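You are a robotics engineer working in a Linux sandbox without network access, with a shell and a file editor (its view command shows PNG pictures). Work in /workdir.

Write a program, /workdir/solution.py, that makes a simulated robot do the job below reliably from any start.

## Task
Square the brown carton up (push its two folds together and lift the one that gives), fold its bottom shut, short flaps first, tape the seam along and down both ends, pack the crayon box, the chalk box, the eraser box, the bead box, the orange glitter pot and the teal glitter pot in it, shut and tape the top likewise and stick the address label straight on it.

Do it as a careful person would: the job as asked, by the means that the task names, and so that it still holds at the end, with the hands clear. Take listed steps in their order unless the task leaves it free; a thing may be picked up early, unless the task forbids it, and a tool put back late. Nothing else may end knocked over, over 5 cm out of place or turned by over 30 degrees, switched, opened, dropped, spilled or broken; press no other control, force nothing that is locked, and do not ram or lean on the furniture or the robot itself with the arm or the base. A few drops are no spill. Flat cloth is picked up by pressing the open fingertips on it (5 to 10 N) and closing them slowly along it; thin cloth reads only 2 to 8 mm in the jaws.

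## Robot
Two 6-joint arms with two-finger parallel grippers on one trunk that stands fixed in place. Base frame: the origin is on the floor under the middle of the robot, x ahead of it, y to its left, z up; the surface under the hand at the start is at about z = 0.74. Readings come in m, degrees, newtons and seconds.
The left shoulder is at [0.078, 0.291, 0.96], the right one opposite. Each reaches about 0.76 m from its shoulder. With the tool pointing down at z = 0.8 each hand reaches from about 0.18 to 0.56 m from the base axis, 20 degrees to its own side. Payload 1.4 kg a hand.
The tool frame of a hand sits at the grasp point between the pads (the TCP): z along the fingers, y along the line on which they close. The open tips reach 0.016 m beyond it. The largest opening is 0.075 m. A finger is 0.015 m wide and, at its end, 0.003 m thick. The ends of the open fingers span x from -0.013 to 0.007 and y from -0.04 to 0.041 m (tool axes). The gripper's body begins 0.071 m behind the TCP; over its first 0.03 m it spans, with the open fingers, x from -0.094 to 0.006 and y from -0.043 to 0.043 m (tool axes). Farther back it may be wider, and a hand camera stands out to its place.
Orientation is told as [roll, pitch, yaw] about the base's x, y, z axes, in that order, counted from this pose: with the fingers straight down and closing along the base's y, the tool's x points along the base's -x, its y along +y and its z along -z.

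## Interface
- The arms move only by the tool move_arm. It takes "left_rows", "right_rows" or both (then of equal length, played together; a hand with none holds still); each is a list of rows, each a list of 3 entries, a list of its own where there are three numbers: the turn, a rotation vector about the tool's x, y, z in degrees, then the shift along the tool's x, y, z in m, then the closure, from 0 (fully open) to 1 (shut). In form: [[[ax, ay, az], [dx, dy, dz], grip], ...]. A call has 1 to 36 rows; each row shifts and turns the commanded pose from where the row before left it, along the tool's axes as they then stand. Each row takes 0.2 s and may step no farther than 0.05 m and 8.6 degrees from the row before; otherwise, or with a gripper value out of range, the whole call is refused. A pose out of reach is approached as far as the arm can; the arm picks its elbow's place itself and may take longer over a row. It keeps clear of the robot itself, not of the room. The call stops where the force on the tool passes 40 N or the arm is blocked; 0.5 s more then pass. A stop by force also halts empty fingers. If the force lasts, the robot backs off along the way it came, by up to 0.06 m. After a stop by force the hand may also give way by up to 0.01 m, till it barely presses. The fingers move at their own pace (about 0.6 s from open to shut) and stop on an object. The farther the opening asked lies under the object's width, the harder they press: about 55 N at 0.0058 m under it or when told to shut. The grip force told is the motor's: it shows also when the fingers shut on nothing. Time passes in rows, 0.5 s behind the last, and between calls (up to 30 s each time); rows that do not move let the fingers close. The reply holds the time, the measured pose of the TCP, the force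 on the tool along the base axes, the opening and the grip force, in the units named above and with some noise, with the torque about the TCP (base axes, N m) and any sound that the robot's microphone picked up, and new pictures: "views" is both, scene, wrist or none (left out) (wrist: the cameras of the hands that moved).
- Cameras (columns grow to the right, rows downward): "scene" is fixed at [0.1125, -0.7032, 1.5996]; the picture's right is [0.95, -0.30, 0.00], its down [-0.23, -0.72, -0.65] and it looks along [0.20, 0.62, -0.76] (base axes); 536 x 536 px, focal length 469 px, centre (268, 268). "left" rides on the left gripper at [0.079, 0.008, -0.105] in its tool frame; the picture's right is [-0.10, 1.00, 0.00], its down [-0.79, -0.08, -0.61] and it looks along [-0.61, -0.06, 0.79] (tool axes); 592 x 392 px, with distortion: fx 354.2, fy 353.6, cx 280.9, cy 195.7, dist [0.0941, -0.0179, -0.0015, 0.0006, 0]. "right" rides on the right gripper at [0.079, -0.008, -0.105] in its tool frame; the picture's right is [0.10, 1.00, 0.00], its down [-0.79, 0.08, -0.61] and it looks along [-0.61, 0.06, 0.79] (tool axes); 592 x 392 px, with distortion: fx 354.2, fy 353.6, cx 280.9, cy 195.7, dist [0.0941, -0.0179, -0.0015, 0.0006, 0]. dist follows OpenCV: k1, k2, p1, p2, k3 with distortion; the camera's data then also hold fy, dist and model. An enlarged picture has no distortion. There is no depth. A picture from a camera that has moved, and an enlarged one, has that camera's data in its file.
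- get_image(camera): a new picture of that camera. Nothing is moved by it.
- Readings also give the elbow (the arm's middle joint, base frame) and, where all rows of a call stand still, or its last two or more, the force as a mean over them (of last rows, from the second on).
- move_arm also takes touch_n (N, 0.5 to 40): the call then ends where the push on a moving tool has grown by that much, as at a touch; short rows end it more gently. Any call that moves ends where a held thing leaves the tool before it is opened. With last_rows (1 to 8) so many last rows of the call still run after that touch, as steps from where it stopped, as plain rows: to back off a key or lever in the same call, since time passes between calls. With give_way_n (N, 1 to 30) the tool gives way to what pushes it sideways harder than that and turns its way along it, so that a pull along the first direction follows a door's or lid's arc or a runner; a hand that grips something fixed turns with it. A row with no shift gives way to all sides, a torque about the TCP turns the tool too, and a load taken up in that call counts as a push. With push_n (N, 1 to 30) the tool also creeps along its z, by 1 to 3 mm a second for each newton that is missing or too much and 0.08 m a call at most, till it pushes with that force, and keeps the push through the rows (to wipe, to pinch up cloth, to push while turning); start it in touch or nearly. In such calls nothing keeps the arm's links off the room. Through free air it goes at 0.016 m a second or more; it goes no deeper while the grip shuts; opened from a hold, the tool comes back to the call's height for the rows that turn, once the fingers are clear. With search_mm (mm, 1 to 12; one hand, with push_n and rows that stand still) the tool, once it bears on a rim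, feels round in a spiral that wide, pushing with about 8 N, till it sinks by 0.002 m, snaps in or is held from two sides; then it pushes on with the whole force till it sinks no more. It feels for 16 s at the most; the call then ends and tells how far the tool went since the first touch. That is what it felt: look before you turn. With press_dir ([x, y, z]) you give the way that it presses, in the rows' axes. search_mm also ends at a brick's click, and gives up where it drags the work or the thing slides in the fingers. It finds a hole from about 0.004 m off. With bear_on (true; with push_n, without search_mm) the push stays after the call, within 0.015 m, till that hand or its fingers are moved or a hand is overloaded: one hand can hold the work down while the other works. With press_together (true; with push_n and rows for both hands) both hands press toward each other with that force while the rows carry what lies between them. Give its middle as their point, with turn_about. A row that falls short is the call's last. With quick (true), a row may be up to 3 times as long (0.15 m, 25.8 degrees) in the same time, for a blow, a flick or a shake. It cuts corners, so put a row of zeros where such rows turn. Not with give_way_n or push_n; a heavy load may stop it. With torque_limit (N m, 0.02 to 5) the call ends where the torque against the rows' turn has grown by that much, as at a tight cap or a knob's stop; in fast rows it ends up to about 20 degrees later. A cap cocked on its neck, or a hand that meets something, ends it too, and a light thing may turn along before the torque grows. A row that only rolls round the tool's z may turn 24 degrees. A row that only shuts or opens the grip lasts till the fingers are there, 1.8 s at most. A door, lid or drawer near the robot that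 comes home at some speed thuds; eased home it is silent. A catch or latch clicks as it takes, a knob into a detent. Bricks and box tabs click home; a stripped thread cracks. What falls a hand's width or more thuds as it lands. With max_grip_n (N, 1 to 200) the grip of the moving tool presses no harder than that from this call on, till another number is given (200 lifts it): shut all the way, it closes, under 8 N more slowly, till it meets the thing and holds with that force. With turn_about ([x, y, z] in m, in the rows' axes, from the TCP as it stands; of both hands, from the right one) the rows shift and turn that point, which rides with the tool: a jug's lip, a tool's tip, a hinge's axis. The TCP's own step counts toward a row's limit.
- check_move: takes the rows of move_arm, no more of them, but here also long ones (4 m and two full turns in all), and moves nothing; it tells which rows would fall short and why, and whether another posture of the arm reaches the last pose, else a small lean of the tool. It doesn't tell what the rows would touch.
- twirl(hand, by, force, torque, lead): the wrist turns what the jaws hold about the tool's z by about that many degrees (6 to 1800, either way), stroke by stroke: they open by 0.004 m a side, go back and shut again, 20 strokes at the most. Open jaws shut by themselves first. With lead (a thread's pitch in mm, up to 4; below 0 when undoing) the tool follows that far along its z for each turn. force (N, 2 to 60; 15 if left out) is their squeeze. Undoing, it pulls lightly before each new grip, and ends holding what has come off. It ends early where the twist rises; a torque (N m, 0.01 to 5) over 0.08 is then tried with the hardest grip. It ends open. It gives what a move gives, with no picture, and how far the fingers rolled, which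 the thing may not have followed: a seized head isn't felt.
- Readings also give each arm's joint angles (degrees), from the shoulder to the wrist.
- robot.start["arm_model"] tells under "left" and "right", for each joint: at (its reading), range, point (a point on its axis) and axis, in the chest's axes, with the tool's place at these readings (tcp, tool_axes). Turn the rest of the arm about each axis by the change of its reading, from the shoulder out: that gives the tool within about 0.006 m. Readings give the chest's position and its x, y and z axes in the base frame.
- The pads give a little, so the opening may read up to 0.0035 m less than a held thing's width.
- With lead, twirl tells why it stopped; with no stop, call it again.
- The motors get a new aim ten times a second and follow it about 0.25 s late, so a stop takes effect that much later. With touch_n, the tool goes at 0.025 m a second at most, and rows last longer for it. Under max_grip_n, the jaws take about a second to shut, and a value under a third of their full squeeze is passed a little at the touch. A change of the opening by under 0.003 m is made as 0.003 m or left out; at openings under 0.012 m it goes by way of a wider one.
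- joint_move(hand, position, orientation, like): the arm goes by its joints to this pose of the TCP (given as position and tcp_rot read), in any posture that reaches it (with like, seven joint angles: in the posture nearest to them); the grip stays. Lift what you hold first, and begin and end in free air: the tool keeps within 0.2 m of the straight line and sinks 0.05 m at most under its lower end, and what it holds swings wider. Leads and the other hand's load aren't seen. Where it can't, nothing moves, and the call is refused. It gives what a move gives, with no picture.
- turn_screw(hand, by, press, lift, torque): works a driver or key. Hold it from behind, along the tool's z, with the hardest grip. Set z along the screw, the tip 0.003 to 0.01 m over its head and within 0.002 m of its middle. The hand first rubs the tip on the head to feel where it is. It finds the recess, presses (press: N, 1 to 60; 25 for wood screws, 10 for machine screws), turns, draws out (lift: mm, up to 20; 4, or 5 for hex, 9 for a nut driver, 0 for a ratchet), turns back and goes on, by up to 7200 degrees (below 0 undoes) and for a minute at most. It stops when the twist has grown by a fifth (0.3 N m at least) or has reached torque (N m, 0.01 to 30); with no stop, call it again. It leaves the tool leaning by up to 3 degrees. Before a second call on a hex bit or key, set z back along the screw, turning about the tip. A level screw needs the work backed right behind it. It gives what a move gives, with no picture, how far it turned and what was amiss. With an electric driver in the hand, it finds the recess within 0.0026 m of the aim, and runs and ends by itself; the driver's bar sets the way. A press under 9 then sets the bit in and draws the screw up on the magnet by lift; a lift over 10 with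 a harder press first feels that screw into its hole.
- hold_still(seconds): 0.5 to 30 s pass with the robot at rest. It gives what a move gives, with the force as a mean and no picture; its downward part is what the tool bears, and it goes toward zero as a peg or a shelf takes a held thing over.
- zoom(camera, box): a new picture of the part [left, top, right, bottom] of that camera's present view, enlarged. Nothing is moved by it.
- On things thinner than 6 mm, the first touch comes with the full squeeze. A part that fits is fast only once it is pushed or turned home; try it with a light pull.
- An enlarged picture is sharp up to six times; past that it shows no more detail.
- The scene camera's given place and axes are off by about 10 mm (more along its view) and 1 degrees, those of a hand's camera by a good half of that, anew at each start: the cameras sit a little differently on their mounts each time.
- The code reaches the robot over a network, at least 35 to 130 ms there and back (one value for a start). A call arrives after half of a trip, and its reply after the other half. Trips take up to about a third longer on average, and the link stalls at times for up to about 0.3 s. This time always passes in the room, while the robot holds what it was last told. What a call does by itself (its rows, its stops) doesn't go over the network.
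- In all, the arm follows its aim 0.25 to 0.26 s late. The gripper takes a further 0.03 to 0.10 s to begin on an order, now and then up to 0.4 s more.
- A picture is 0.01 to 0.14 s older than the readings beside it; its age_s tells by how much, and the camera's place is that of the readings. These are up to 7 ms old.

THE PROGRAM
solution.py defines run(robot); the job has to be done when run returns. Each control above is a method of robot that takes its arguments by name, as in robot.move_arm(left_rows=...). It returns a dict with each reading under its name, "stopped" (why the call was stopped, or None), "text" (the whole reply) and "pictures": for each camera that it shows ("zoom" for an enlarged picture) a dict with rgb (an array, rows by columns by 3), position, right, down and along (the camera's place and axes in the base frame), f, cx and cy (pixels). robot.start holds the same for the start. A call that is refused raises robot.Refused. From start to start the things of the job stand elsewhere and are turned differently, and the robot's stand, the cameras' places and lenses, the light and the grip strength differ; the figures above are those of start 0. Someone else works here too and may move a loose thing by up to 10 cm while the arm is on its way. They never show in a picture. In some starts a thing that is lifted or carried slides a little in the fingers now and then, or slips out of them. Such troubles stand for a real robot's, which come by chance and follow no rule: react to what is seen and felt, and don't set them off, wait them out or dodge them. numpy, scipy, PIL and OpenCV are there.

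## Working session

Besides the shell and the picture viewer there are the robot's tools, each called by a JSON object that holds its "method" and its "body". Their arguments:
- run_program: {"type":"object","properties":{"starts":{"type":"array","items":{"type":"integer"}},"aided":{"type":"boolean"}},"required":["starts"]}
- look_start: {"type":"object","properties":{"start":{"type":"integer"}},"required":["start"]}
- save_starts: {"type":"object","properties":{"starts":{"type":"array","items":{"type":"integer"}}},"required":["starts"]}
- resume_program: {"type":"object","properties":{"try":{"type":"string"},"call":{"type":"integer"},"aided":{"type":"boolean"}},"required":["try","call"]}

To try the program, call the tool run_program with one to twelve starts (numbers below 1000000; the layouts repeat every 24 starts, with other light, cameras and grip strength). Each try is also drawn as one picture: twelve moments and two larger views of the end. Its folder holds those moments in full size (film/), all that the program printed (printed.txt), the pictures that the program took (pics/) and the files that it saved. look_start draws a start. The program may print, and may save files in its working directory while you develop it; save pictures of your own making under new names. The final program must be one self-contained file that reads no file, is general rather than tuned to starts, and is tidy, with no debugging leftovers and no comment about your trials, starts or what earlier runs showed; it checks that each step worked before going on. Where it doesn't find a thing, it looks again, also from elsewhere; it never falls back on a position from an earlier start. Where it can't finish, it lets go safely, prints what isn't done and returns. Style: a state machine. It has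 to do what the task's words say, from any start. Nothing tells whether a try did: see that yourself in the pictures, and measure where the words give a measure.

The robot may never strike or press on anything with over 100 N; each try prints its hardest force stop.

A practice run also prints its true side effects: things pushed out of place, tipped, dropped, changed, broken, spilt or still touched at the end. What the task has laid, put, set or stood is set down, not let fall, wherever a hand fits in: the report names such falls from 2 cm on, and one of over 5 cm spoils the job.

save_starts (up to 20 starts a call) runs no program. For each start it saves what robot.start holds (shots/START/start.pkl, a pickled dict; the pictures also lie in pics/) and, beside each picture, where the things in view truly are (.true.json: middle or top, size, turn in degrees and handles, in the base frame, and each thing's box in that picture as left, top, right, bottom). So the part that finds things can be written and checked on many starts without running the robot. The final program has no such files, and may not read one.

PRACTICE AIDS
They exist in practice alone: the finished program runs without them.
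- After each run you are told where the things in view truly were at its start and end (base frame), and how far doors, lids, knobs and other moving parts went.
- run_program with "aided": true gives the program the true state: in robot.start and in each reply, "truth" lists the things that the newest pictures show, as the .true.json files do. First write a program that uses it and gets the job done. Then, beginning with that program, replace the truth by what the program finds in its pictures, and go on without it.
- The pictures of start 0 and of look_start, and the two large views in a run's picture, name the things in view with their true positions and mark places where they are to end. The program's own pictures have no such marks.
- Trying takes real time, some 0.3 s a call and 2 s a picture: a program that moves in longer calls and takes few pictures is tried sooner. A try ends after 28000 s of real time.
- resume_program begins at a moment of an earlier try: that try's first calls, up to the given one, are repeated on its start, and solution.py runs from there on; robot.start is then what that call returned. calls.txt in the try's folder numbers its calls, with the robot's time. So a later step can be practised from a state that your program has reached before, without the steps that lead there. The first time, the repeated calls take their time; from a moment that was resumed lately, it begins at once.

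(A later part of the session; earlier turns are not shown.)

```bash
cd /workdir; W=200 dev/r.sh 123_start12 337 362; echo; W=200 dev/r.sh 123_start0 241 330
```

```text
   #337 carton (307,49,861) -34 th89 (68,83,53,52) o0.90 c1.62 s2.12 |  Kb:52 Fb:52 Lb:87 Rb:87
== centre #337 t639 wall 768
  attitudes (25,25,25,25,25,25,25,24,23,21,17) (-13,-73,-67) (-13,-73,-67)
  attitudes (19,19,19,19,19,19,19,19,18,18,18) (15,85,-50) (15,85,-50)
  slide 11 of 11 (0,80,0,0,-80,0) (119,119,119,118,118,118,117,117,117,117,116)
#345 t671 clamp l (353,114,857) e(2,0,-4) r(0,1,1) f(-4,-10,0) w0 F13 L(-10,11,-21) | r (261,-23,856) e(-1,-6,-6) r(-1,1,-1) f(8,17,-7) w0 F14 L(10,-9,-10)
#346 t672 clamp l (354,114,857) e(2,0,-4) r(0,1,1) f(-4,-10,0) w0 F14 L(-10,11,-21) | r (261,-23,856) e(-1,-6,-6) r(-1,1,-1) f(8,17,-7) w0 F14 L(10,-9,-10)
#347 t673 clamp l (374,104,863) e(6,-1,1) r(0,-1,0) f(-4,-10,-1) w0 F7 L(10,-9,-20) | r (277,-30,859) e(0,-3,-3) r(0,0,-1) f(4,5,1) w0 F12 L(10,-9,10)
#348 t674 clamp l (392,94,862) e(7,0,0) r(0,-1,0) f(-5,-10,-1) w0 F6 L(10,-9,-8) | r (294,-39,859) e(1,-3,-2) r(0,0,-1) f(4,6,0) w0 F12 L(10,-9,10)
#349 t675 clamp l (405,84,864) e(3,0,2) r(0,0,1) f(-6,-9,0) w0 F7 L(10,-9,10) | r (309,-49,860) e(-1,-3,-2) r(0,0,-1) f(4,6,1) w0 F12 L(10,-9,10)
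#350 t676 clamp l (421,73,863) e(3,-1,1) r(0,0,1) f(-6,-8,0) w0 F7 L(10,-9,10) | r (324,-60,860) e(-1,-4,-2) r(0,0,-1) f(4,7,0) w0 F13 L(10,-9,10)
#351 t677 clamp l (438,64,864) e(3,0,3) r(0,0,0) f(-6,-9,0) w0 F6 L(10,-9,10) | r (339,-68,860) e(-2,-3,-2) r(0,0,0) f(4,6,1) w0 F12 L(10,-9,10)
#352 t678 clamp l (455,53,863) e(3,0,2) r(0,0,0) f(-6,-8,0) w0 F7 L(10,-9,10) | r (355,-78,860) e(-2,-3,-1) r(0,0,-1) f(4,6,1) w0 F12 L(10,-9,10)
#353 t679 clamp l (471,43,865) e(2,0,3) r(0,0,1) f(-6,-8,0) w0 F7 L(10,-9,10) | r (371,-87,861) e(-2,-3,-1) r(0,0,0) f(4,7,1) w0 F11 L(10,-9,10)
#354 t680 clamp l (488,33,866) e(3,0,5) r(0,0,1) f(-7,-8,0) w0 F8 L(10,-9,10) | r (387,-95,860) e(-2,-2,-1) r(0,0,0) f(4,6,1) w0 F12 L(10,-9,10)
#355 t681 clamp l (506,23,866) e(3,-1,5) r(0,0,1) f(-7,-8,-1) w0 F10 L(10,-9,10) | r (402,-105,861) e(-3,-1,-1) r(0,0,0) f(5,6,1) w0 F12 L(10,-9,10)
#356 t682 clamp l (522,13,866) e(3,0,5) r(0,0,1) f(-7,-7,-1) w0 F9 L(10,-9,10) | r (418,-115,861) e(-2,-2,-1) r(0,0,0) f(5,6,1) w0 F12 L(10,-9,10)
   #358 carton (466,-51,861) -37 th89 (66,83,54,53) o0.96 c1.90 s1.00 |  Kb:52 Fb:52 Lb:87 Rb:87
== centre #358 t684 wall 816
== fold #358 t684 wall 816
  stance F (-0.02, 3, -10) (3,-5,-3,-7,-6,-9,-6,-8)
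  stance N (0.005, 9, 5) (7,7,6,5,3,0,-4,-3)
  hold left L (-0.09, 64, -1) (-15,13,18,18,18,14,0)
  hold left R (0.08, -56, 1) (44,42,42,42,33,44,50)
  attitude right (20,21,19,23,25,23,25,23,25,23,25,23,25,23,25,22,18,23,25) (59,0,-81)
#362 t704 68 l (416,29,925) e(0,-2,1) r(0,0,-1) f(-4,2,-1) w3 F7 L(10,9,-10) | r (410,-128,881) e(1,-1,0) r(0,0,0) f(0,0,1) w0 F3 L(-10,-9,10)

   #241 carton (437,-48,861) -34 th88 (-2,63,-2,-4) o0.98 c1.69 s1.00 | 
== centre #241 t459 wall 515
== fold #241 t459 wall 515
  stance F (0.0, 15, -15) (18,18,18,18,17,17,17,16)
  stance N (0.005, 9, -5) (32,24,24,22,22,15,16,15)
  hold left L (-0.09, 64, -1) (33,34,34,30,32,17,17)
  hold left R (0.08, -56, 1) (43,26,34,35,25,38,42)
  attitude right (20,22,14,24,26,24,26,18,15,24,26,24,26,24,26,24,20,24,26) (31,26,-91)
#251 t479 near l (241,562,934) e(-1,0,0) r(0,0,0) f(-1,0,0) w45 F4 L(10,-9,10) | r (371,2,916) e(-14,9,9) r(2,4,1) f(3,0,-9) w0 F7 L(-10,9,-10)
#266 t505 toe l (428,48,913) e(4,-6,11) r(-2,-2,-1) f(4,-4,-9) w36 F8 L(10,15,-10) | r (411,1,911) e(-3,0,5) r(0,1,0) f(2,0,-8) w0 F11 L(10,-9,4)
#267 t506 foot l (408,68,956) e(1,0,3) r(0,-1,0) f(-8,6,5) w36 F3 L(-10,-9,10) | r (408,7,909) e(-1,3,6) r(1,1,0) f(1,1,-8) w0 F10 L(-10,9,-10)
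#268 t510 trouble l (387,50,930) e(-5,4,-15) r(2,3,-1) f(-7,3,6) w0 F4 L(10,9,-10) | r (408,8,909) e(-1,3,6) r(1,1,0) f(1,1,-8) w0 F10 L(-10,9,-10)
   #269 trouble  Kb:-8 Lb:86 Rb:85
TROUBLE fold the left flap is not between the jaws @fold:2838>left_flap:1603
== review #275 t526 wall 585
   #284 carton (468,-68,861) -34 th85 (51,59,-3,-5) o0.94 c1.56 s2.77 |  Kb:-8 Lb:50
== centre #284 t548 wall 609
  attitudes (21,21,20) (-13,-73,-67) (-13,-73,-67)
  attitudes (20,20,19) (43,75,-50) (43,75,-50)
  slide 3 of 3 (-60,80,0,-60,-80,0) (105,108,111)
#292 t573 clamp l (462,34,852) e(-1,2,-10) r(1,1,0) f(-4,-10,-1) w0 F11 L(-10,9,-10) | r (373,-103,857) e(-1,-2,-4) r(0,1,0) f(9,12,-4) w0 F13 L(10,-9,-18)
#293 t574 clamp l (462,33,852) e(-1,2,-10) r(1,1,0) f(-4,-10,-1) w0 F12 L(-10,9,-10) | r (374,-103,857) e(0,-2,-4) r(0,1,0) f(9,12,-4) w0 F13 L(10,-9,-18)
#294 t576 clamp l (449,44,853) e(-1,3,-9) r(1,1,0) f(-3,-8,0) w0 F13 L(-10,9,-10) | r (359,-92,857) e(3,-4,-5) r(-1,1,-1) f(7,12,-2) w0 F9 L(-10,9,-18)
#295 t577 clamp l (424,40,857) e(-12,-10,-4) r(-1,2,-2) f(-2,-3,1) w0 F6 L(-10,9,-10) | r (351,-67,876) e(13,9,15) r(2,-4,1) f(3,6,0) w0 F2 L(-10,9,-18)
   #298 carton (483,-62,861) -42 th85 (50,59,-6,-5) o0.97 c1.60 s0.98 |  Kb:-8 Lb:50
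== centre #298 t584 wall 642
  attitudes (17,19,19,20) (-13,-73,-67) (-13,-73,-67)
  attitudes (21,22,22,21) (43,75,-50) (43,75,-50)
  slide 4 of 4 (-60,80,0,-60,-80,0) (89,102,105,111)
#307 t605 clamp l (492,39,850) e(0,2,-11) r(1,1,0) f(-5,-9,-1) w0 F13 L(-10,9,-10) | r (385,-84,856) e(0,-3,-5) r(-1,1,-1) f(7,9,-1) w0 F12 L(10,-9,-10)
#308 t606 clamp l (492,39,850) e(0,2,-11) r(1,1,0) f(-5,-9,-1) w0 F17 L(-10,9,-10) | r (385,-84,856) e(0,-3,-5) r(-1,1,-1) f(7,9,-1) w0 F14 L(10,-9,-10)
#309 t607 clamp l (458,48,849) e(-6,6,-13) r(2,3,0) f(-4,-11,-2) w0 F15 L(-10,9,-10) | r (370,-86,857) e(9,-7,-4) r(-1,0,-2) f(8,12,-2) w0 F8 L(-10,9,-10)
#310 t608 clamp l (452,49,852) e(-3,4,-10) r(1,2,0) f(-3,-8,0) w0 F13 L(-10,9,-10) | r (358,-82,855) e(4,-4,-7) r(-1,1,-1) f(6,10,-1) w0 F7 L(-10,9,-10)
#311 t609 clamp l (434,54,853) e(-3,4,-8) r(1,2,0) f(-3,-8,-1) w0 F13 L(-10,9,-10) | r (344,-79,858) e(5,-3,-3) r(-1,0,-1) f(7,11,-2) w0 F8 L(-10,9,-10)
   #314 carton (468,-57,861) -32 th85 (49,60,-7,-5) o0.97 c1.62 s0.96 |  Kb:-8 Lb:50 Rb:56
== centre #314 t616 wall 674
  attitudes (20,20,20) (-13,-73,-67) (-13,-73,-67)
  attitudes (23,23,21) (43,75,-50) (43,75,-50)
  slide 3 of 3 (-60,80,0,-60,-80,0) (103,107,111)
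#322 t635 clamp l (455,44,846) e(-5,1,-15) r(0,1,0) f(-4,-10,0) w0 F11 L(-10,28,-26) | r (373,-93,856) e(-2,-1,-6) r(-1,1,0) f(7,12,-2) w0 F13 L(10,-9,-10)
#323 t636 clamp l (456,44,847) e(-5,1,-15) r(0,1,0) f(-4,-10,0) w0 F12 L(-10,28,-26) | r (373,-93,855) e(-2,-1,-6) r(-1,1,0) f(7,11,-2) w0 F12 L(10,-9,-10)
#324 t637 clamp l (443,47,849) e(-5,1,-13) r(0,3,0) f(-3,-10,0) w0 F14 L(-10,28,-26) | r (354,-86,853) e(-3,-2,-8) r(-1,2,0) f(8,13,-3) w0 F9 L(-10,9,-10)
#325 t638 clamp l (421,40,853) e(-16,-9,-8) r(-2,3,-1) f(-2,-5,1) w0 F7 L(-10,28,-26) | r (342,-73,862) e(3,3,1) r(0,-1,0) f(5,8,-1) w0 F5 L(-10,9,-10)
   #328 carton (480,-67,861) -38 th85 (51,59,-6,-5) o0.98 c1.61 s0.98 |  Kb:-8 Lb:50
== centre #328 t646 wall 706
end #328 t646 wall 706 ['fold the bottom shut and tape it', 'pack the crayon box', 'pack the chalk box', 'pack the eraser box', 'pack the bead box', 'pack the orange glitter pot', 'pack the teal glitt
```

```bash
cd /workdir; dev/m.sh 123_start0 3 0.75 0241_crease0 0269_trouble 0284_review0 0298_centre0 0314_centre0 0328_centre0; ls runs/123_start0/s02[4-9]* runs/123_start0/s03*
```

```text
runs/123_start0/s0241_crease0.jpg
runs/123_start0/s0269_trouble.jpg
runs/123_start0/s0284_review0.jpg
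runs/123_start0/s0284_review1.jpg
runs/123_start0/s0284_review2.jpg
runs/123_start0/s0298_centre0.jpg
runs/123_start0/s0314_centre0.jpg
runs/123_start0/s0328_centre0.jpg
```

View /workdir/tmp/m.png

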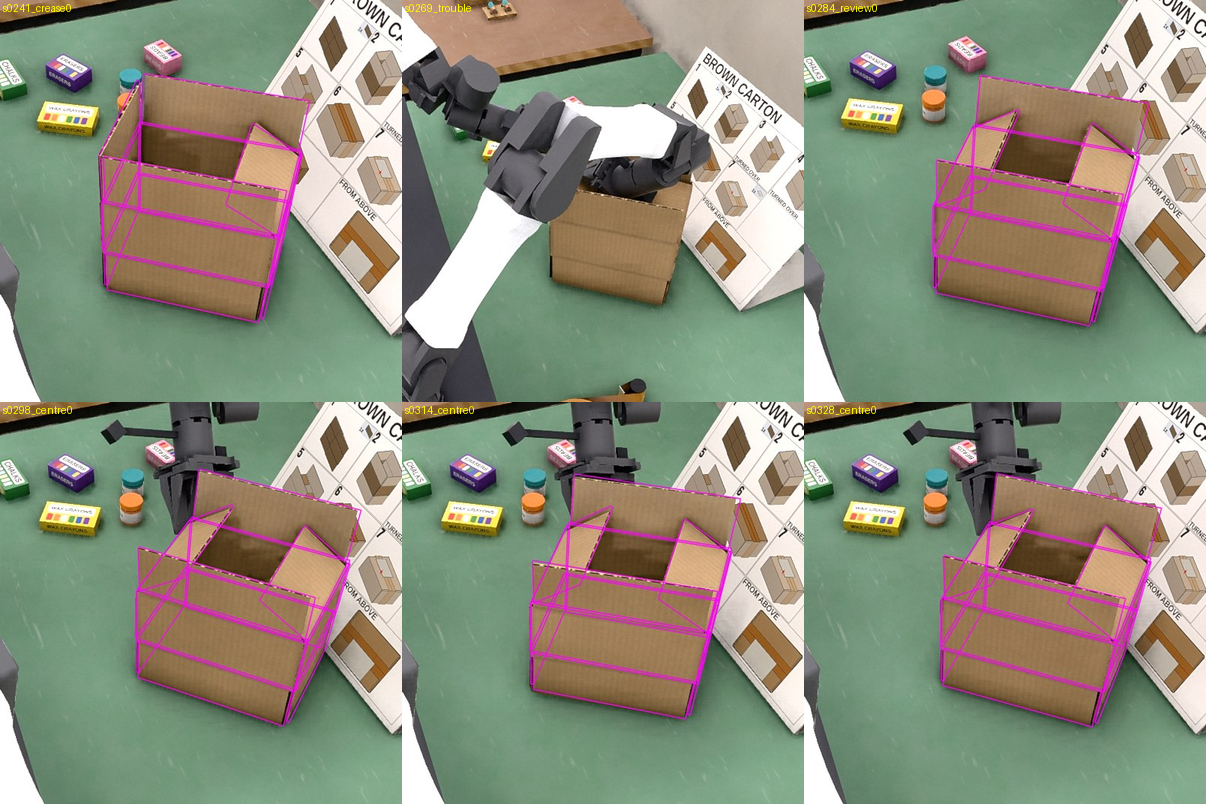

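```bash
cd /workdir; W=190 dev/r.sh 123_start17 120 228 | grep -v "attitude\|way_out"; echo ...; W=190 dev/r.sh 123_start17 280 345 | grep -v "clamp"
```

```text
#120 t181 pressed 364.4 l (457,233,746) e(-3,-21,5) r(-3,0,-1) f(3,-12,1) w0 F12 L(5,11,-10) | r (524,-126,748) e(-3,-12,3) r(0,2,-2) f(0,23,-11) w11 F25 L(14,9,-10)
#121 t184 lifted 350.9 l (458,242,743) e(-2,-12,2) r(-2,0,0) f(3,-15,-1) w0 F15 L(5,11,-10) | r (530,-91,826) e(5,13,22) r(4,-2,1) f(-2,16,-4) w11 F16 L(-10,-9,10)
#122 t187 at 105 l (474,205,743) e(3,15,0) r(2,-1,1) f(2,-6,-2) w0 F6 L(10,11,-10) | r (495,14,896) e(-9,2,4) r(1,1,1) f(2,4,-5) w0 F8 L(10,-9,-10)
#124 t191 at 134 l (449,302,838) e(-1,-2,-2) r(0,1,0) f(0,2,2) w0 F2 L(-10,-9,10) | r (485,86,864) e(-6,9,10) r(2,0,1) f(2,1,-6) w0 F7 L(10,-9,-10)
#125 t194 opened l (450,302,838) e(-1,-1,-2) r(0,1,0) f(0,2,2) w0 F2 L(-10,-9,10) | r (522,-81,936) e(2,-2,-8) r(0,0,-1) f(-2,-2,3) w0 F3 L(-10,-9,10)
== stand_up #125 t194 wall 190
   #127 carton (495,71,814) -80 th70 (-3,3,16,19) o0.98 c1.86 s1.00 | 
  stand (25, 15, -1, 45, -0.02) 17
#132 t217 pinched l (430,35,909) e(4,-3,10) r(0,-2,-1) f(5,-3,-3) w3 F4 L(-10,-13,10) | r (129,-601,935) e(-2,2,1) r(1,0,0) f(0,0,0) w0 F4 L(-10,9,10)
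#133 t223 stood l (547,-3,948) e(-3,4,10) r(1,0,0) f(4,-3,-2) w3 F9 L(10,9,-10) | r (129,-600,935) e(-3,2,1) r(1,0,0) f(0,0,0) w0 F4 L(-10,9,10)
== true_up #136 t226 wall 224
   #138 carton (490,-68,861) -33 th70 (-1,3,4,-6) o0.94 c1.60 s1.00 | 
  hold right F (0.0, -36, 1) (16,22,19,21,23,21,19,21,5,18,33)
  hold left L (-0.05, 48, -1) (29,31,24,21,17,21,24,24,16,24,15)
#146 t256 both l (516,11,967) e(2,1,2) r(0,0,0) f(4,-3,-5) w3 F3 L(10,9,-20) | r (571,-129,937) e(-7,-4,-12) r(0,2,0) f(0,0,3) w3 F9 L(-10,9,-10)
#147 t260 squared l (497,30,969) e(4,-4,4) r(-1,-1,-1) f(-1,0,0) w3 F6 L(-10,9,-10) | r (562,-131,941) e(-7,-8,-8) r(-1,2,0) f(1,2,-1) w3 F10 L(10,-9,-10)
#148 t265 trued l (496,30,969) e(3,-4,4) r(-1,-1,0) f(-1,1,1) w3 F3 L(-10,9,-10) | r (538,-97,979) e(2,0,-4) r(0,0,0) f(-6,-2,5) w44 F4 L(-10,-9,10)
== crease #148 t265 wall 276
   #150 carton (485,-55,861) -38 th88 (0,24,-1,1) o0.89 c1.49 s0.74 |  Rb:22
   #154 carton (483,-53,861) -37 th90 (1,21,-1,1) o0.93 c1.50 s1.63 |  Rb:22
   #155 carton (481,-56,861) -38 th85 (3,23,2,-1) o0.87 c1.47 s0.74 |  Rb:22
   #159 carton (481,-50,861) -38 th88 (3,21,-1,2) o0.90 c1.44 s1.62 |  Rb:22
#159 t310 trouble l (495,31,968) e(2,-2,3) r(-1,-1,1) f(-1,1,1) w3 F2 L(-10,9,-10) | r (131,-604,937) e(0,-1,3) r(0,0,0) f(-1,1,-6) w75 F2 L(10,9,10)
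   #160 trouble  Rb:22
TROUBLE crease the carton is not as expected @crease:2817>see_carton:2657
== crease #164 t326 wall 388
   #165 carton (483,-55,861) -36 th84 (-1,24,3,-4) o0.92 c1.59 s1.00 | 
  stance F (0.02, 24, -15) (16,13,16,18,19,17,10)
#174 t347 creased l (242,563,935) e(0,1,1) r(0,0,0) f(-1,0,0) w23 F4 L(10,-9,10) | r (500,-7,977) e(-2,1,-9) r(-1,1,0) f(1,-1,4) w0 F3 L(-10,-9,-10)
   #178 carton (489,-51,861) -40 th88 (1,67,1,-4) o0.90 c1.57 s1.00 | 
== centre #178 t357 wall 426
== fold #178 t357 wall 426
  stance F (0.01, 18, -15) (21,17,18,18,18,15,15,15)
  stance N (0.01, 9, -5) (26,25,23,21,19,15,16,16)
  hold left L (-0.09, 64, -1) (30,36,35,27,28,16,17)
  hold left R (0.08, -56, 1) (42,46,48,46,32,50,47)
#188 t377 near l (240,561,933) e(-2,-1,-1) r(0,0,0) f(0,1,-2) w44 F1 L(1,9,-10) | r (421,9,914) e(-23,10,7) r(3,6,1) f(3,0,-12) w0 F11 L(-10,9,-10)
#202 t400 toe l (486,52,896) e(0,1,-6) r(0,0,1) f(1,-1,-6) w36 F5 L(12,9,-18) | r (480,5,922) e(2,-2,17) r(1,-1,-1) f(2,3,-9) w0 F13 L(10,-9,8)
#203 t402 foot l (473,67,955) e(2,-1,2) r(0,-1,0) f(-8,6,6) w36 F3 L(-10,-9,10) | r (480,5,901) e(8,-7,-2) r(-1,-2,-1) f(0,2,-6) w0 F9 L(-10,9,-10)
#207 t410 68 l (442,34,926) e(0,0,2) r(-3,0,0) f(-4,1,0) w3 F8 L(10,9,-10) | r (495,-10,994) e(-2,1,-5) r(-1,1,0) f(1,-1,3) w0 F7 L(-10,9,-10)
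#211 t421 above l (441,33,927) e(-1,0,3) r(-3,0,0) f(-3,1,-1) w3 F7 L(10,9,-10) | r (551,-67,962) e(-3,-1,2) r(0,0,0) f(1,0,-2) w0 F10 L(9,2,9)
#212 t422 on l (441,33,925) e(-1,0,1) r(-1,0,0) f(-3,1,-1) w3 F7 L(10,9,-10) | r (545,-70,938) e(-9,-4,8) r(-1,1,0) f(3,1,-7) w0 F10 L(-10,9,-10)
#213 t424 out l (396,7,938) e(0,1,-5) r(1,0,0) f(-3,2,0) w20 F5 L(-10,9,10) | r (546,-72,934) e(-8,-5,4) r(-1,1,0) f(2,1,-6) w0 F7 L(-10,9,-10)
#214 t426 flat l (396,8,939) e(0,2,-5) r(1,0,0) f(-3,1,0) w20 F5 L(-10,9,10) | r (544,-75,912) e(-10,-8,1) r(-2,2,0) f(2,1,-6) w0 F10 L(-10,9,-10)
#215 t427 pinned l (396,8,939) e(0,2,-5) r(1,0,0) f(-3,1,0) w20 F5 L(-10,9,10) | r (545,-74,913) e(-9,-7,1) r(-2,1,0) f(2,1,-12) w0 F15 L(-10,9,-9)
   #220 carton (478,-49,861) -38 th90 (90,90,0,90) o0.86 c1.45 s0.74 |  Kb:90 Lb:90 Rb:90
#221 t447 leaned l (403,-17,976) e(2,0,-2) r(0,0,1) f(-4,5,3) w45 F4 L(-10,-9,10) | r (546,-74,912) e(-7,-7,0) r(-2,1,0) f(1,1,-12) w0 F10 L(-10,9,-9)
   #227 carton (477,-48,861) -38 th90 (90,90,34,90) o0.87 c1.55 s0.55 |  Kb:90 Fb:33 Lb:90 Rb:90
#228 t462 both l (431,-4,920) e(4,-6,10) r(-2,-2,0) f(3,-2,-17) w70 F16 L(10,9,-10) | r (546,-74,912) e(-7,-6,0) r(-2,1,0) f(1,1,-12) w0 F10 L(-10,9,-9)
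...
   #286 carton (494,4,861) -63 th89 (56,85,56,54) o0.93 c1.71 s2.75 |  Kb:53 Fb:53 Lb:88 Rb:88
== centre #286 t566 wall 712
  attitudes (31,31,29,28,26) (48,-82,-31) (48,-82,-31)
  attitudes (20,20,20,18,14) (15,85,-50) (15,85,-50)
  slide 5 of 5 (-110,0,0,110,0,0) (127,114,104,94,87)
   #303 carton (552,7,861) -34 th89 (55,85,53,55) o0.94 c1.82 s1.00 |  Fb:53 Lb:88 Rb:88
== centre #303 t606 wall 750
  attitudes (21,21,20,20,20,19) (15,-85,-50) (15,-85,-50)
  attitudes (32,32,32,29,25,21) (48,82,-31) (48,82,-31)
  slide 6 of 6 (-60,80,0,-60,-80,0) (130,130,130,129,129,129)
   #321 carton (489,-58,861) -32 th89 (75,87,53,56) o0.95 c1.76 s1.00 |  Kb:52 Fb:52 Lb:88
== centre #321 t638 wall 787
== fold #321 t638 wall 787
  stance F (-0.02, 12, -10) (2,-5,-6,-6,-9,-6,-6,-10)
  stance N (0.005, 15, 5) (3,4,4,3,2,-3,-4,-2)
  hold left L (-0.09, 64, -1) (-18,15,19,19,19,15,1)
  hold left R (0.08, -56, 1) (50,47,47,47,34,50,48)
  attitude right (21,19,15,25,26,25,26,25,26,25,26,25,26,25,26,25,26,25,26) (55,20,-81)
#326 t656 68 l (432,19,924) e(1,0,0) r(-1,0,0) f(-4,1,-1) w3 F5 L(13,9,-15) | r (378,-97,885) e(1,0,4) r(0,0,0) f(-1,-2,1) w0 F3 L(-10,-9,10)
#330 t666 above l (432,20,924) e(0,0,0) r(0,0,0) f(-3,1,-2) w3 F6 L(13,9,-15) | r (555,-65,952) e(-1,-1,-9) r(0,1,0) f(-1,-1,3) w0 F4 L(-21,8,-5)
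#331 t667 on l (431,20,923) e(0,0,-1) r(0,0,0) f(-3,1,-2) w3 F5 L(13,9,-15) | r (557,-61,935) e(2,3,5) r(0,0,0) f(1,0,-5) w0 F10 L(-17,9,-10)
#332 t669 out l (391,-14,939) e(1,-1,-4) r(0,0,0) f(-4,2,-1) w20 F5 L(-10,9,10) | r (555,-63,929) e(-1,2,-1) r(0,1,1) f(1,0,-3) w0 F7 L(-17,9,-10)
#333 t670 flat l (390,-12,939) e(1,1,-5) r(0,0,0) f(-3,1,-1) w20 F5 L(-10,9,10) | r (552,-64,916) e(-3,1,4) r(0,1,0) f(3,1,-8) w0 F11 L(-8,9,-10)
#334 t672 pinned l (390,-12,939) e(1,1,-5) r(0,0,0) f(-3,1,-1) w20 F5 L(-10,9,10) | r (552,-63,916) e(-3,2,4) r(0,1,1) f(2,0,-13) w0 F14 L(-8,9,-9)
   #340 carton (487,-66,861) -32 th90 (90,90,48,90) o0.83 c1.43 s0.64 |  Kb:90 Fb:50 Lb:90 Rb:90
#341 t692 leaned l (411,-43,976) e(3,-1,-3) r(0,-1,0) f(-5,6,3) w45 F4 L(-10,-9,10) | r (552,-64,916) e(-3,1,4) r(0,0,1) f(2,0,-13) w0 F12 L(-8,9,-9)
  #342 t696 move_arm !!  left hand out of reach, approached as far as the arm can: row 15 (row 15: the arm would meet the other arm; short by 0.005 m and 0.0 degrees)
#342 t696 trouble l (415,-43,1003) e(0,0,0) r(0,0,0) f(0,0,0) w70 F6 L(0,0,0) | r (552,-64,916) e(-3,1,4) r(0,0,1) f(2,0,-13) w0 F13 L(-8,9,-9)
   #343 trouble  Kb:90 Fb:46 Lb:90 Rb:90
TROUBLE fold out of reach @fold:2839>right_flap:1625>hold_shut:1541>approach:907>travel:886>follow:903>play:636
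```

```bash
cd /workdir; sed -n 1,409p src/g7_see.py | sed -n 150,409p
```

```text
        fit = locate([camera], look, level(*(at - anchor)[:2], TABLE, 0), size / 3, look.yaws)
        fits.append(fit if fit is UNSEEN else locate([camera], look, fit.found, size / 6, (0, 90)[:1 + (len(look.yaws) == 18)]))
    return max(fits, key=lambda fit: fit.own * fit.contrast * min(fit.seen / .4, 1))


def table_top(camera):
    """The corners of what a picture shows of the table."""
    points = grid((.1, -.9), (1.3, .9), .005, TABLE)
    colours, seen = camera.colours(points)
    pieces, _ = ndimage.label(ndimage.binary_opening(is_table(colours) & seen, iterations=3))
    sizes = np.bincount(pieces.ravel())
    green = points[(pieces > 0) & (sizes[pieces] > 400)][:, :2]
    return cv2.convexHull(green.astype(np.float32))[:, 0]


def grounded(carton):
    return carton._replace(pose=carton.pose.shifted((TABLE - panel_corners(carton)[..., 2].min()) * Z))


def panel_corners(carton):
    return np.array([corners_of(panel) for panel in carton.panels])


def open_edges(carton, eye):
    """Points on the edges of the upper flaps and on the corners of the walls, their directions,
    which of them lie on a cut edge that shows the board's flutes, and which are in sight."""
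    panels = carton.panels
    frames, halves = stack([panel.pose for panel in panels]), np.array([panel.half for panel in panels])
    along = np.linspace(-.85, .85, 6)
    spots = vec(*[(0, t, 1) for t in np.linspace(-.9, .9, 20)], *[(0, s, t) for s in (1, -1) for t in along])
    points = frames.p[:8, None] + np.einsum("nij,nkj->nki", frames.R[:8], spots * halves[:8, None])
    directions = np.where(spots[:, 2:] == 1, frames.R[:8, None, :, 1], frames.R[:8, None, :, 2])
    points, directions = points.reshape(-1, 3), directions.reshape(-1, 3)
    start, end = (np.einsum("nji,nkj->nki", frames.R, p - frames.p[:, None]) for p in (points, eye[None]))
    part = start[..., :1] / (start[..., :1] - end[..., :1] + 1e-9)
    crossed = (np.abs(start + part * (end - start))[..., 1:] < halves[:, None, 1:]).all(-1)
    cut = np.outer(np.arange(8) > 3, spots[:, 2] == 1).ravel()
    return points, directions, cut, ~(crossed & (np.abs(start[..., 0]) > .005) & (part[..., 0] > 0)).any(0)


def locate_carton(cameras, carton, spread=.012, turn=6.0, shear=0.0, bend=(6.0,) * 4):
    """The carton as it stands or lies, from a guess and how far its place, corner and upper flaps may be off."""
    views = views_of(cameras, panel_corners(carton).reshape(-1, 3), .015 + 2 * spread, [BOARD])
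    slopes = [np.dstack(np.gradient(cv2.GaussianBlur(np.log(view.rgb.sum(-1) + 30), (0, 0), .9))[::-1]) * view.seen[..., None]
              for view in views]
    spreads = vec(spread, spread, turn, shear, *bend)

    def varied(x):
        pose = carton.pose.turned(rot(Z, x[2]), carton.pose.p).shifted(vec(x[0], x[1], 0))
        return grounded(Carton(pose, carton.corner + x[3], tuple(np.clip(carton.upper + x[4:], -40, 100)), carton.lower))

    def score(x, sharp=0.0):
        guess = varied(x)
        total = sum(view.score([panel_corners(guess)]) for view in views) - 12 * np.sum(np.log1p((x / (spreads + 1e-6)) ** 2 / 2))
        for view, slope in zip(views, slopes) if sharp else ():
            points, directions, cut, shown = open_edges(guess, view.pose.p)
            pixels = view.project(points)
            along = unit(view.project(points + .01 * directions) - pixels)
            there = cv2.remap(slope, pixels[None].astype(np.float32), None, cv2.INTER_LINEAR)[0]
            step, flutes = np.abs(dot(there, along[:, ::-1] * vec(-1, 1))), np.abs(dot(there, along)) * cut
            total += sharp * (np.minimum(step / .06, 1) + 1.5 * np.minimum(flutes / .04, 1)) @ shown
        return total

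    x = search(score, spreads, 16)
    for _ in range(3):
        before = x
        for side in np.argsort(bend)[::-1][:np.count_nonzero(bend)]:
            changes = [change for change in np.arange(-25, 101, 2.5) - carton.upper[side] if abs(change) <= 4 * bend[side]]
            x = max((x + (change - x[4 + side]) * np.eye(8)[4 + side] for change in changes), key=lambda x: score(x, 6))
        settled = np.abs(x - before).max() < 12
        fine = np.minimum(spreads, vec(.002, .002, 1, 1.5, 3, 3, 3, 3) * (1 if settled else 4))
        x = x + search(lambda step: score(x + step, 6), fine, 12)
        if settled:
            break
    return judged(views, varied(x), [panel_corners(varied(x))])


def tape_on(camera, points, across):
    """The part of these points on a face of the carton that show tape, which is less blue than the board beside it."""
    colours, seen = camera.colours(points + vec(-.052, 0, .052)[:, None, None] * across)
    blue = colours[..., 2] / (colours[..., 0] + 1)
    beside = np.where(seen, blue, 9)[::2].min(0)
    seen = seen[1] & (beside < 9)
    return (blue[1] < beside - .09)[seen].mean() if seen.mean() > .3 else np.nan


def tape_on_lid(camera, carton):
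    points = vec(*[(x, y, HINGE_HEIGHT[LEFT] + SKIN) for x in np.linspace(-.095, .095, 20) for y in (-.006, .006)])
    return tape_on(camera, carton.pose @ points, carton.pose.R[:, 1])


def tape_on_end(camera, carton, end):
    points = vec(*[(end * END, y, HINGE_HEIGHT[LEFT] - z) for y in np.linspace(-.012, .012, 5) for z in (.012, .017, .022)])
    return tape_on(camera, carton.pose @ points, carton.pose.R[:, 1])


def is_sure(fit, seen=.5):
    return fit.own > .15 and fit.contrast > .8 and fit.seen > seen


def outline_of(name, place):
    """The block that the arms keep away from."""
    if name in GOODS:
        return solid(GOODS[name], place)
    return {"gun": block(place, (-.155, -.065, 0), (.155, .065, .06)), "feeder": feeder_under(place.shifted(.075 * Z)),
            "card": block(place @ CARD_FACE, (0, -.21, 0), (.15, .21, .3))}[name]


class Eyes:
    """Knows where the things lie, and looks for them again when asked."""

    LOOKOUTS = (("left", .45, .35), ("right", .45, -.35), ("left", .6, .15), ("right", .6, -.1), ("left", .35, .1))

    def __init__(self, body):
        self.body, self.places, self.table = body, {}, None

    def on_table(self, points):
        """How far points lie within the table's edges."""
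        return inside(self.table, points)

    def note(self, name, place):
        self.places[name], self.body.things[name] = place, outline_of(name, place)
        return place

    def beside_carton(self, name, camera):
        """The picture, with what the carton may hide of one of the goods marked as unseen."""
        carton = self.body.things.get("carton")
        if name in GOODS and isinstance(carton, Carton):
            camera = camera.placed(camera.pose)
            camera.clear = camera.clear.copy()
            points = panel_corners(carton).reshape(-1, 3)
            if camera.pose.local(points)[:, 2].min() > .03:
                cv2.fillConvexPoly(camera.clear, cv2.convexHull(camera.project(points).astype(np.int32)), 0)
        return camera

    def overviews(self):
        """Pictures of the table: from the scene camera, and then from hands that are free to look round."""
        body = self.body
        body.park(*body.idle)
        camera = body.overview()
        if self.table is None:
            self.table = table_top(camera)
        yield camera.confine(self.table)
        for hand, x, y in self.LOOKOUTS:
            if hand in body.idle:
                camera = body.view(hand, vec(x, y, TABLE), .4)
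                body.park(hand)
                yield camera.confine(self.table)

    def seek(self, *names):
        """Look for things all over the table; give the names of those that were not found."""
        missing = list(names)
        for camera in self.overviews():
            for name in list(missing):
                fit = spot(self.beside_carton(name, camera), LOOKS[name]); seen(name, fit, [camera])
                if is_sure(fit, .4):
                    self.note(name, fit.found)
                    missing.remove(name)
            if not missing:
                break
        return missing

    def find(self, name):
        if self.seek(name):
            raise Trouble(f"the {name} is not to be seen")
        return self.places[name]

    def confirm(self, name, hand):
        """Whether a hand's camera, or else the scene camera, shows the thing about where it was; notes just where."""
        was, cameras = self.places[name], [self.body.picture(hand)]
        if name in GOODS:
            cameras.append(self.beside_carton(name, self.body.look(was.p, .12)))
        fit = locate(cameras, LOOKS[name], was, .006); seen(name, fit, cameras)
        if is_sure(fit, .2):
            return near(self.note(name, fit.found), was, .012, 8)
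        self.find(name)
        return False

    def flat(self, guess=None):
        """The frame of the flat carton: near a guess, or anywhere on the table."""
        body = self.body
        flat = guess and flat_from_edges([body.look(guess.p, .28)], guess)
        for camera in () if flat else self.overviews():
            flat = spot_flat(camera)
            close = flat and (body.look(flat.p, .28) if near(camera.pose, body.scene.pose, .1, 10) else camera)
            flat = flat and facing_of_flat(close, flat)
            flat = flat and (flat_from_edges([close], flat) or flat)
            if flat:
                break
        if not flat:
            raise Trouble("the flat carton is not to be seen")
        body.things["carton"] = moved(FLAT, flat); seen("flat", flat, [])
        return flat

    def glance(self, guess, hand, **doubt):
        """The carton as the scene camera and a hand's camera show it just now; the guess if they do not."""
        cameras = [self.body.picture(hand), self.body.look(guess.pose.p + .03 * Z, .26)]
        fit = locate_carton(cameras, guess, spread=.008, turn=3, **doubt); seen("carton", fit, cameras, guess, doubt)
        self.body.things["carton"] = fit.found if fit.own > .7 and fit.contrast > 1.4 else guess
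        return self.body.things["carton"]

    def carton(self, guess, views=1, **doubt):
        """The carton as it is now, from a guess and at least so many views; None if it is not like that."""
        body = self.body
        points = panel_corners(guess).reshape(-1, 3)
        body.things["carton"] = guess
        body.unblock(points)
        cameras = [body.look(points.mean(0), .26)]
        for hand in [None] + body.idle[::-1]:
            if hand:
                cameras.append(body.view(hand, guess.pose.p, .38, guess.pose.R @ vec(-SIDE[hand], 0, 1)))
                body.park(hand)
            if len(cameras) < min(views, 1 + len(body.idle)):
                continue
            fit = locate_carton(cameras, guess, **doubt); seen("carton", fit, cameras, guess, doubt)
            if fit.own > .7 and fit.contrast > 1.55 and fit.seen > .55:
                body.things["carton"] = fit.found
                return fit.found
        return None

    def tape_missing(self, carton):
        """Whether the seam or an end wall is seen to lack tape."""
        body = self.body
        parts = [tape_on_lid(body.look(carton.pose.p + .04 * Z, .15), carton)]
        for hand, end in zip(HANDS, (-1, 1)):
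            camera = body.view(hand, carton.pose @ vec(end * END, 0, .025), .24, carton.pose.R @ vec(end, 0, .5)); keep(camera, "tape_" + hand); dump(camera, "tape_" + hand, carton=carton)
            parts.append(tape_on_end(camera, carton, end))
            body.park(hand)
        log("  tape seen", np.round(parts, 2))
        return (np.array(parts) < (.92, .4, .4)).any()

    def in_carton(self, name, carton):
        """Whether the left hand's camera, from over the carton, shows one of the goods in it."""
        good, camera = GOODS[name], self.body.picture("left"); keep(camera, "in_" + name)
        colours, seen = camera.colours(carton.pose @ grid((-.1, -.07), (.1, .07), .003, FLOOR + good.goes_to[2] + good.size[2])); log("   in carton", (COLOURS[name](colours) & seen).sum(), seen.mean().round(2))
        return (COLOURS[name](colours) & seen).sum() > 8

    def label(self, place, slope=0.0):
        """The label near its place on the lid, sloping down to it by this much; None if it is not there."""
        sheet = brick((-LABEL[0], -LABEL[1] / 2, 0), (0, LABEL[1] / 2, 0), Pose(LABEL[0] / 2 * X, rot(Y, slope)))
        cameras = [self.body.look(place.p, .15)]
        fit = locate(cameras, Look([(tint(is_white, -.6), [sheet])], (0, 180)), place, .012); seen("label", fit, cameras, place)
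        return fit.found if fit.own > .5 and fit.seen > .3 else None

    def posture(self, guess):
        """The carton as it stands while it is being turned over. Its outline is the same either way up."""
        body = self.body
        body.park(*HANDS)
        cameras = [body.look(guess.pose.p, .32)]
        for hand in HANDS:
            cameras.append(body.view(hand, guess.pose.p, .42, vec(-.5, SIDE[hand], .8)))
            body.park(hand)
        for spread, turn in ((.02, 8), (.06, 25)):
            fits = [locate_carton(cameras, carton, spread, turn, bend=(0,) * 4) for carton in postures(guess)[:2]]; [seen("carton", fit, cameras, guess, {}) for fit in fits]
            fit = max(fits, key=lambda fit: fit.own * fit.contrast)
            if fit.own > .88 and fit.contrast > 1.55:
                upright = fit is fits[0] and not tape_on_lid(cameras[0], fit.found) > .5; log("  tape on lid", tape_on_lid(cameras[0], fit.found))
                body.things["carton"] = postures(fit.found)[2] if upright else fit.found
                return body.things["carton"]
        raise Trouble("the carton is not as expected")
```

```bash
cd /workdir; cat dev/off.py | head -40; ls runs/123_start17 | head -8; sed -n 340,346p runs/123_start17/calls.txt | cut -c1-300; ls runs/123_start17/d034*
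```

```text
import sys,json,glob,pickle; sys.path.insert(0,'/workdir/tmp')
from lib import *
np.set_printoptions(precision=3, suppress=True, linewidth=200)
class FakeRobot:
    def __init__(s,n=12): s.start=pickle.load(open('/workdir/shots/%d/start.pkl'%n,'rb'))
def fake_body():
    b=Body(FakeRobot())
    for h,a in b.arms.items(): a.q=a.aim=a.angles(PARK[h])
    return b
def truth(n):
    T={}
    for f in sorted(glob.glob('/workdir/shots/%d/pics/*.true.json'%n)):
        j=json.load(open(f))
        for t in (j['things'] if isinstance(j,dict) else j): T[t['name']]=t
    return T
def log(*a): print(*a)
def ints(v): return '(' + ','.join('%d' % round(x) for x in v) + ')'
import lib; lib.log=log
def why(b,h,poses,obstacles=(),width=None):
    out=[]
    for P in poses:
        q=b.arms[h].angles(P); m,r=b.arms[h].balls(q[None],width); s='j%s:%.0f'%(ints(q),room_in_joints(q))
        if len(obstacles):
            d=np.array([distance_to(o,m[0])-r for o in obstacles]); k=np.unravel_index(d.argmin(),d.shape); s+=' o%d b%d %.0f'%(k[0],k[1],1000*d.min())
        out.append(s)
    print('   ',' | '.join(out))
lib.ints=ints; lib.dbg=lib.arms=lambda *a,**k: None
EDGE={0:.18,1:.25,2:.20,3:.26,4:.33,5:.31,6:.30,7:.29,8:.27,9:.26,10:.27,11:.34,12:.24,13:.20,14:.30,15:.31,16:.22,17:.38,18:.31,19:.19,20:.30,21:.30,22:.2,23:.21}
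def work_spot_of(n):
    x=float(np.clip(.47,EDGE[n]+.125,max(EDGE[n]+.30,.45))); return x,-.05-.5*max(x-.47,0),-38
def flat_truth(T):
    if 'brown carton' in T: t=T['brown carton']; return level(*t['centre'][:2],TABLE,t['yaw'])@level(.0732,0,0,0)
    t=T['brown carton back wall']; return level(*t['centre'][:2],TABLE,heading(t['axis'])+90)@level(-.0765,0,0,0)
calls.txt
ck_0000_find_carton.pkl
ck_0014_calibrate.pkl
ck_0084_survey.pkl
ck_0089_shift_gun.pkl
ck_0111_make_room.pkl
ck_0111_place_flat.pkl
ck_0112_square.pkl
340 681.1 s zoom
341 691.7 s move_arm
342 696.2 s move_arm
343 696.3 s zoom
344 697.1 s move_arm
345 698.7 s move_arm
346 700.8 s move_arm
runs/123_start17/d0340_fold0.pkl
runs/123_start17/d0340_fold1.pkl
```

```bash
cd /workdir; cat src/*.py > tmp/lib.py; cat >> dev/off.py <<'EOF'
import zlib
def _unpack(o):
    if isinstance(o, dict): return {k: _unpack(v) for k, v in o.items()}
    if isinstance(o, list): return [_unpack(v) for v in o]
    if isinstance(o, tuple):
        if o[0] == '__nt__': return getattr(lib,o[1])(*_unpack(o[2]))
        if o[0] == '__t__': return tuple(_unpack(o[1]))
        x = object.__new__(getattr(lib,o[1])); x.__dict__.update(_unpack(o[2])); return x
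    return o
def load_job(path):
    calls, packed, truth = pickle.loads(zlib.decompress(open(glob.glob('/workdir/runs/'+path+'*')[0],'rb').read()))
    job=_unpack(packed); b=job.eyes.body=job.body; b.left,b.right=b.arms['left'],b.arms['right']; return job
EOF
cat > dev/t62.py <<'EOF'
from off import *
import glob
job=load_job('123_start17/ck_0321'); b=job.body
d=pickle.load(open('/workdir/runs/123_start17/d0340_fold0.pkl','rb'))
C=_unpack(d['found']) if False else None
import off
C=off._unpack(d['found']).folded([RIGHT],32)
qr=d['q']['right'][0]; b.right.q=qr; b.right.width=0
P=spanning(C,30)[0][0].shifted(.04*Z); print(P@TIP)
for P in (P,):
    q=b.left.angles(P); print(q,qr)
    m,r=b.left.balls(q[None],.07); m2,r2=b.right.balls(qr[None])
    D=np.linalg.norm(m[0][:,None]-m2[0],axis=-1)-r[:,None]-r2
    for k in np.argsort(D.ravel())[:8]:
        i,j=np.unravel_index(k,D.shape); print(i,j,round(1000*D[i,j]),m[0][i],m2[0][j])
    print(b.clearance('left',q[None],[],qr,.07))
EOF
cd dev; python3 t62.py
```

```text
[ 0.416 -0.049  1.005]
[ 49.091   6.916 110.046   2.301 105.034   8.162] [ 29.229  34.548  76.893  31.345  94.043 -19.366]
26 5 24 [ 0.365 -0.072  1.111] [ 0.386 -0.121  1.164]
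26 6 24 [ 0.365 -0.072  1.111] [ 0.436 -0.093  1.142]
33 5 35 [ 0.353 -0.047  1.12 ] [ 0.386 -0.121  1.164]
33 6 35 [ 0.353 -0.047  1.12 ] [ 0.436 -0.093  1.142]
25 6 35 [ 0.362 -0.07   1.091] [ 0.436 -0.093  1.142]
34 6 39 [ 0.369 -0.02   1.12 ] [ 0.436 -0.093  1.142]
25 5 39 [ 0.362 -0.07   1.091] [ 0.386 -0.121  1.164]
9 32 44 [ 0.429 -0.014  1.009] [ 0.494 -0.036  1.006]
[-0.019]
```

```bash
cd /workdir; cat dev/b.sh; cat dev/short.py; cat dev/strip.py | head -60
```

```text
#!/bin/bash
# usage: dev/b.sh experiment.py [checkpoint.pkl] ; builds solution.py with the dev harness
cd /workdir; cat src/*.py > tmp/lib.py; cat src/*.py dev/devlib.py "$1" > solution.py
if [ -n "$2" ]; then echo "RESUME = '$(base64 -w0 $2)'" >> solution.py; echo "resume: $2"; fi
python3 -m py_compile solution.py
import sys,re
s=open(sys.argv[1]).read()
s=re.sub(r' in \([-0-9,]*\).*','',s); s=re.sub(r' (Kw|Rw|Lw|[KFLR]t):[-0-9]+','',s) if len(sys.argv)<3 else s
s=s.replace('\n    tube',' tube'); s=re.sub(r' axis \(-?[01],-?[01],-100\)','',s); s=re.sub(r' n\d+ res [\d.]+','',s)
print('\n'.join(l[:300] for l in s.split('\n')))
"""python3 dev/strip.py [out] : src/*.py without the development calls"""
import ast, glob, sys, re
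DEBUG = {'log', 'dbg', 'arms', 'seen', 'keep', 'dump', 'inside_view', 'label_view', 'snap'}
text = ''.join(open(f).read() for f in sorted(glob.glob('/workdir/src/*.py')))
def is_debug(s):
    if isinstance(s, ast.If): return not s.orelse and all(map(is_debug, s.body))
    if not isinstance(s, ast.Expr): return False
    v = s.value.elt if isinstance(s.value, ast.ListComp) else s.value
    return isinstance(v, ast.Call) and isinstance(v.func, ast.Name) and v.func.id in DEBUG
spans = []
def walk(n):
    for c in ast.iter_child_nodes(n):
        if isinstance(c, ast.stmt) and is_debug(c): spans.append((c.lineno - 1, c.col_offset, c.end_lineno - 1, c.end_col_offset))
        else: walk(c)
walk(ast.parse(text))
lines = text.split('\n')
for a, i, b, j in sorted(spans, reverse=True):
    before, after = lines[a][:i], lines[b][j:]
    if before.strip(): lines[a:b + 1] = [before.rstrip().rstrip(';') + after]
    elif after.strip(): lines[a:b + 1] = [before + after.lstrip('; ')]
    else: del lines[a:b + 1]
out = '\n'.join(lines)
ast.parse(out)
for w in ('traceback', 'ints(', 'robot.calls', 'log(', 'dbg', '; '):
    for k, l in enumerate(out.split('\n')):
        if w in l and not (w == 'log(' and 'np.log' in l) and not (w == 'ints(' and 'joints(' in l or 'points(' in l) and not (w == '; ' and not re.search(r'\); \w', l)): print('LEFT', k + 1, l.strip()[:120])
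open(sys.argv[1] if len(sys.argv) > 1 else '/workdir/solution.py', 'w').write(out)
print(len(lines), 'lines; longest', max(map(len, lines)))
```

```bash
cd /workdir; cat > dev/b.sh <<'EOF'
#!/bin/bash
# usage: dev/b.sh experiment.py [RUNDIR/CALL ...] ; builds solution.py with the dev harness and these checkpoints (chosen by the clock)
cd /workdir; cat src/*.py > tmp/lib.py; cat src/*.py dev/devlib.py "$1" > solution.py; shift
echo "RESUME = {}" >> solution.py
for c in "$@"; do d=runs/${c%/*}; n=${c#*/}; f=$(ls -t $d/ck_$(printf %04d $n)_* | tail -1); t=$(awk -v n=$n '$1==n{print $2}' $d/calls.txt)
echo "RESUME[$t] = '$(base64 -w0 $f)'" >> solution.py; echo "resume: $f at $t"; done
python3 -m py_compile solution.py
EOF
python3 - <<'EOF'
s=open('/workdir/dev/devlib.py').read()
s=s.replace("""        calls, packed, truth = pickle.loads(zlib.decompress(base64.b64decode(RESUME)))
""","""        import os; clock = robot.start.get('clock')
        if clock is None: log('no clock', os.getcwd(), list(robot.start), robot.start['text'][:200]); m = re.search(r'clock: ([\\d.]+)', robot.start['text']); clock = float(m.group(1)) if m else 0
        calls, packed, truth = pickle.loads(zlib.decompress(base64.b64decode(RESUME[min(RESUME, key=lambda t: abs(t - clock))])))
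""")
s=s.replace("""log('   #%d %s' % (SPY.calls, tag), carton_truth()); keep(c, tag); return c""",
"""log('   #%d %s' % (SPY.calls, tag), true_pose(), carton_truth()); keep(c, tag); return c""")
s=s.replace("SNAPS = False","""def true_pose():
    F = true_frame(None)
    return '' if F is None else 'T%s %d%s' % (ints(1000 * F.p), round(wrap(heading(F.R[:, 1]) - 90, 180)), '' if abs(F.R[2, 2]) > .998 else ' tilt%d' % round(np.degrees(np.arccos(abs(F.R[2, 2])))))
SNAPS = False""")
open('/workdir/dev/devlib.py','w').write(s)
exec(open('dev/ed.py').read())
between('g3_tape', '    def begin(self):', '    def finish(self):', '''    def begin(self):
        """Up the far wall, over its edge and on until the roller holds both flaps.

        The push turns downward only as the roller gets over the edge: the soft arm must neither spring ahead nor fall back."""
        wall = -END - ROLLER_RADIUS
        self.body.approach("right", self.pose(wall - .03, -LEG, -15), None, 0)
        self.body.move(right=self.pose(wall - .014, -LEG, -15), speed=.05)
        self.body.settle("right")
        self.trim[2] = .008
        self.roll(wall, -LEG, -15, 3)
        wall = self.roller[0]
        for z in (-LEG, -.031, -.022, -.015):
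            self.roll(wall, z, -15, 5)
        for z in np.arange(-.011, .05, .003):
            past = max(self.roller[0] - wall, 0) * (self.roller[2] > -.008)
            push = [np.interp(past, (.004, .016, .028), forces) for forces in ((3.5, 2.5, 1.5), (0, -1.5, -4))]
            if past > .018:
                self.trim[::2], z = 0, ROLLER_RADIUS
            self.roll(wall + past, z, -15 + 300 * past, *push)
            if self.roller[0] > wall + .028:
                break
        self.trim[::2] = 0
        for x in (max(self.roller[0] + .004, -.085), -.07, -.045, -.02):
            self.roll(x, ROLLER_RADIUS, 25 + 250 * x, 0, -6)
            if self.roller[2] < -.005:
                raise Trouble("the roller has not got over the edge")

''')
sub('g1_square', '''CARTON_CLAMPS = [(vec(-LONG / 2 - .003, 0, 0), vec(LONG / 2 + .003, 0, 0))] + [
    (vec(x, SHORT / 2 + .003, 0), vec(x, -SHORT / 2 - .003, 0)) for x in (-.06, 0, .06)]''',
'''CARTON_CLAMPS = [(vec(-LONG / 2 - .003, 0, -.015), vec(LONG / 2 + .003, 0, -.015))] + [
    (vec(x, SHORT / 2 + .003, -.015), vec(x, -SHORT / 2 - .003, -.015)) for x in (-.05, -.02, 0, .02, .05)]''')
sub('g1_square', '''        if apart[:2].all():
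''', '''        ahead = 0 if shape is FLAT else dot(spots[0].mean(0) - way[0].p, unit(way[-1].p - way[0].p))
        if apart[:2].all():
''')
sub('g1_square', '''plans.append((count + .01 * least[count - 1] + .3 * min(spots[:max(count, 1), :, 0].min(), .34), count, spots, rooms))''',
'''liking = .01 * least[count - 1] + .3 * min(spots[:max(count, 1), :, 0].min(), .34) - 5 * max(ahead, -.02)
            plans.append((count + liking, count, spots, rooms))''')
sub('g1_square', '''The flat carton is pressed from above, the opened one from two sides. Returns the frame it has come to."""''',
'''The flat carton is pressed from above. The opened one is pressed from two sides, and best behind its
    middle, or else its front edge digs in. Returns the frame that it has come to."""''')
sub('g7_see', "if fit.own > .7 and fit.contrast > 1.55 and fit.seen > .55:", "if fit.own > .75 and fit.contrast > 1.35 and fit.seen > .55:")
sub('g7_see', "fit.found if fit.own > .7 and fit.contrast > 1.4 else guess", "fit.found if fit.own > .7 and fit.contrast > 1.3 else guess")
sub('g2_flaps', "spanning(carton, 30)[0][0].shifted(.04 * Z)", "spanning(carton, 30)[0][0].shifted(.025 * Z)")
sub('g2_flaps', "[way[0][0].shifted(.04 * Z)]", "[way[0][0].shifted(.025 * Z)]")
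sub('g2_flaps', "*self.lean[::2], span[0], span[-1]]", "*self.lean[::2], span[0].shifted(.025 * Z), span[0], span[-1]]")
between('d_body', '''            if stopped:
                emptied''', '''    def send(self''', '''            if stopped:
                harmless = re.search(r"row (\\d+).*(the held thing left|short by 0\\.00)", stopped)
                if not harmless or any(self.arms[hand].held and self.arms[hand].width < .01 for hand in paths):
                    raise Trouble(stopped[:100])
                done = origins[min(first + int(harmless[1]), len(origins)) - 1] + ("short" in harmless[2])
                if done < count:
                    self.play({hand: path[min(done, len(path) - 1):] for hand, path in paths.items()}, **options)
                return

''')
sub('d_body', '''        stopped = reply["stopped"] or ("out of reach" if "out of reach" in reply["text"] else None)
''', '''        stopped = reply["stopped"] or next((line for line in reply["text"].splitlines() if "out of reach" in line), None)
''')
sub('d_body', '''            more = more + .7 * self.arms[hand].wanting
''', '''            more = more + .7 * self.arms[hand].wanting; dbg("bear")
''')
EOF
cat > dev/y3.py <<'EOF'
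SNAPS = True
def experiment(job, body):
    drive(job, {'fold': ('tape',), 'tape': ('turn',), 'stand_up': ('fold',)}[job.state], 0)
EOF
dev/b.sh dev/y3.py 123_start0/241 123_start12/272 123_start2/148 123_start17/229; ls runs/123_start0/ck_0241*
```

```text
resume: runs/123_start0/ck_0241_centre.pkl at 459.2
resume: runs/123_start12/ck_0272_tape.pkl at 513.8
resume: runs/123_start2/ck_0148_stand_up.pkl at 219.8
resume: runs/123_start17/ck_0229_tape.pkl at 464.5
runs/123_start0/ck_0241_centre.pkl
runs/123_start0/ck_0241_fold.pkl
```

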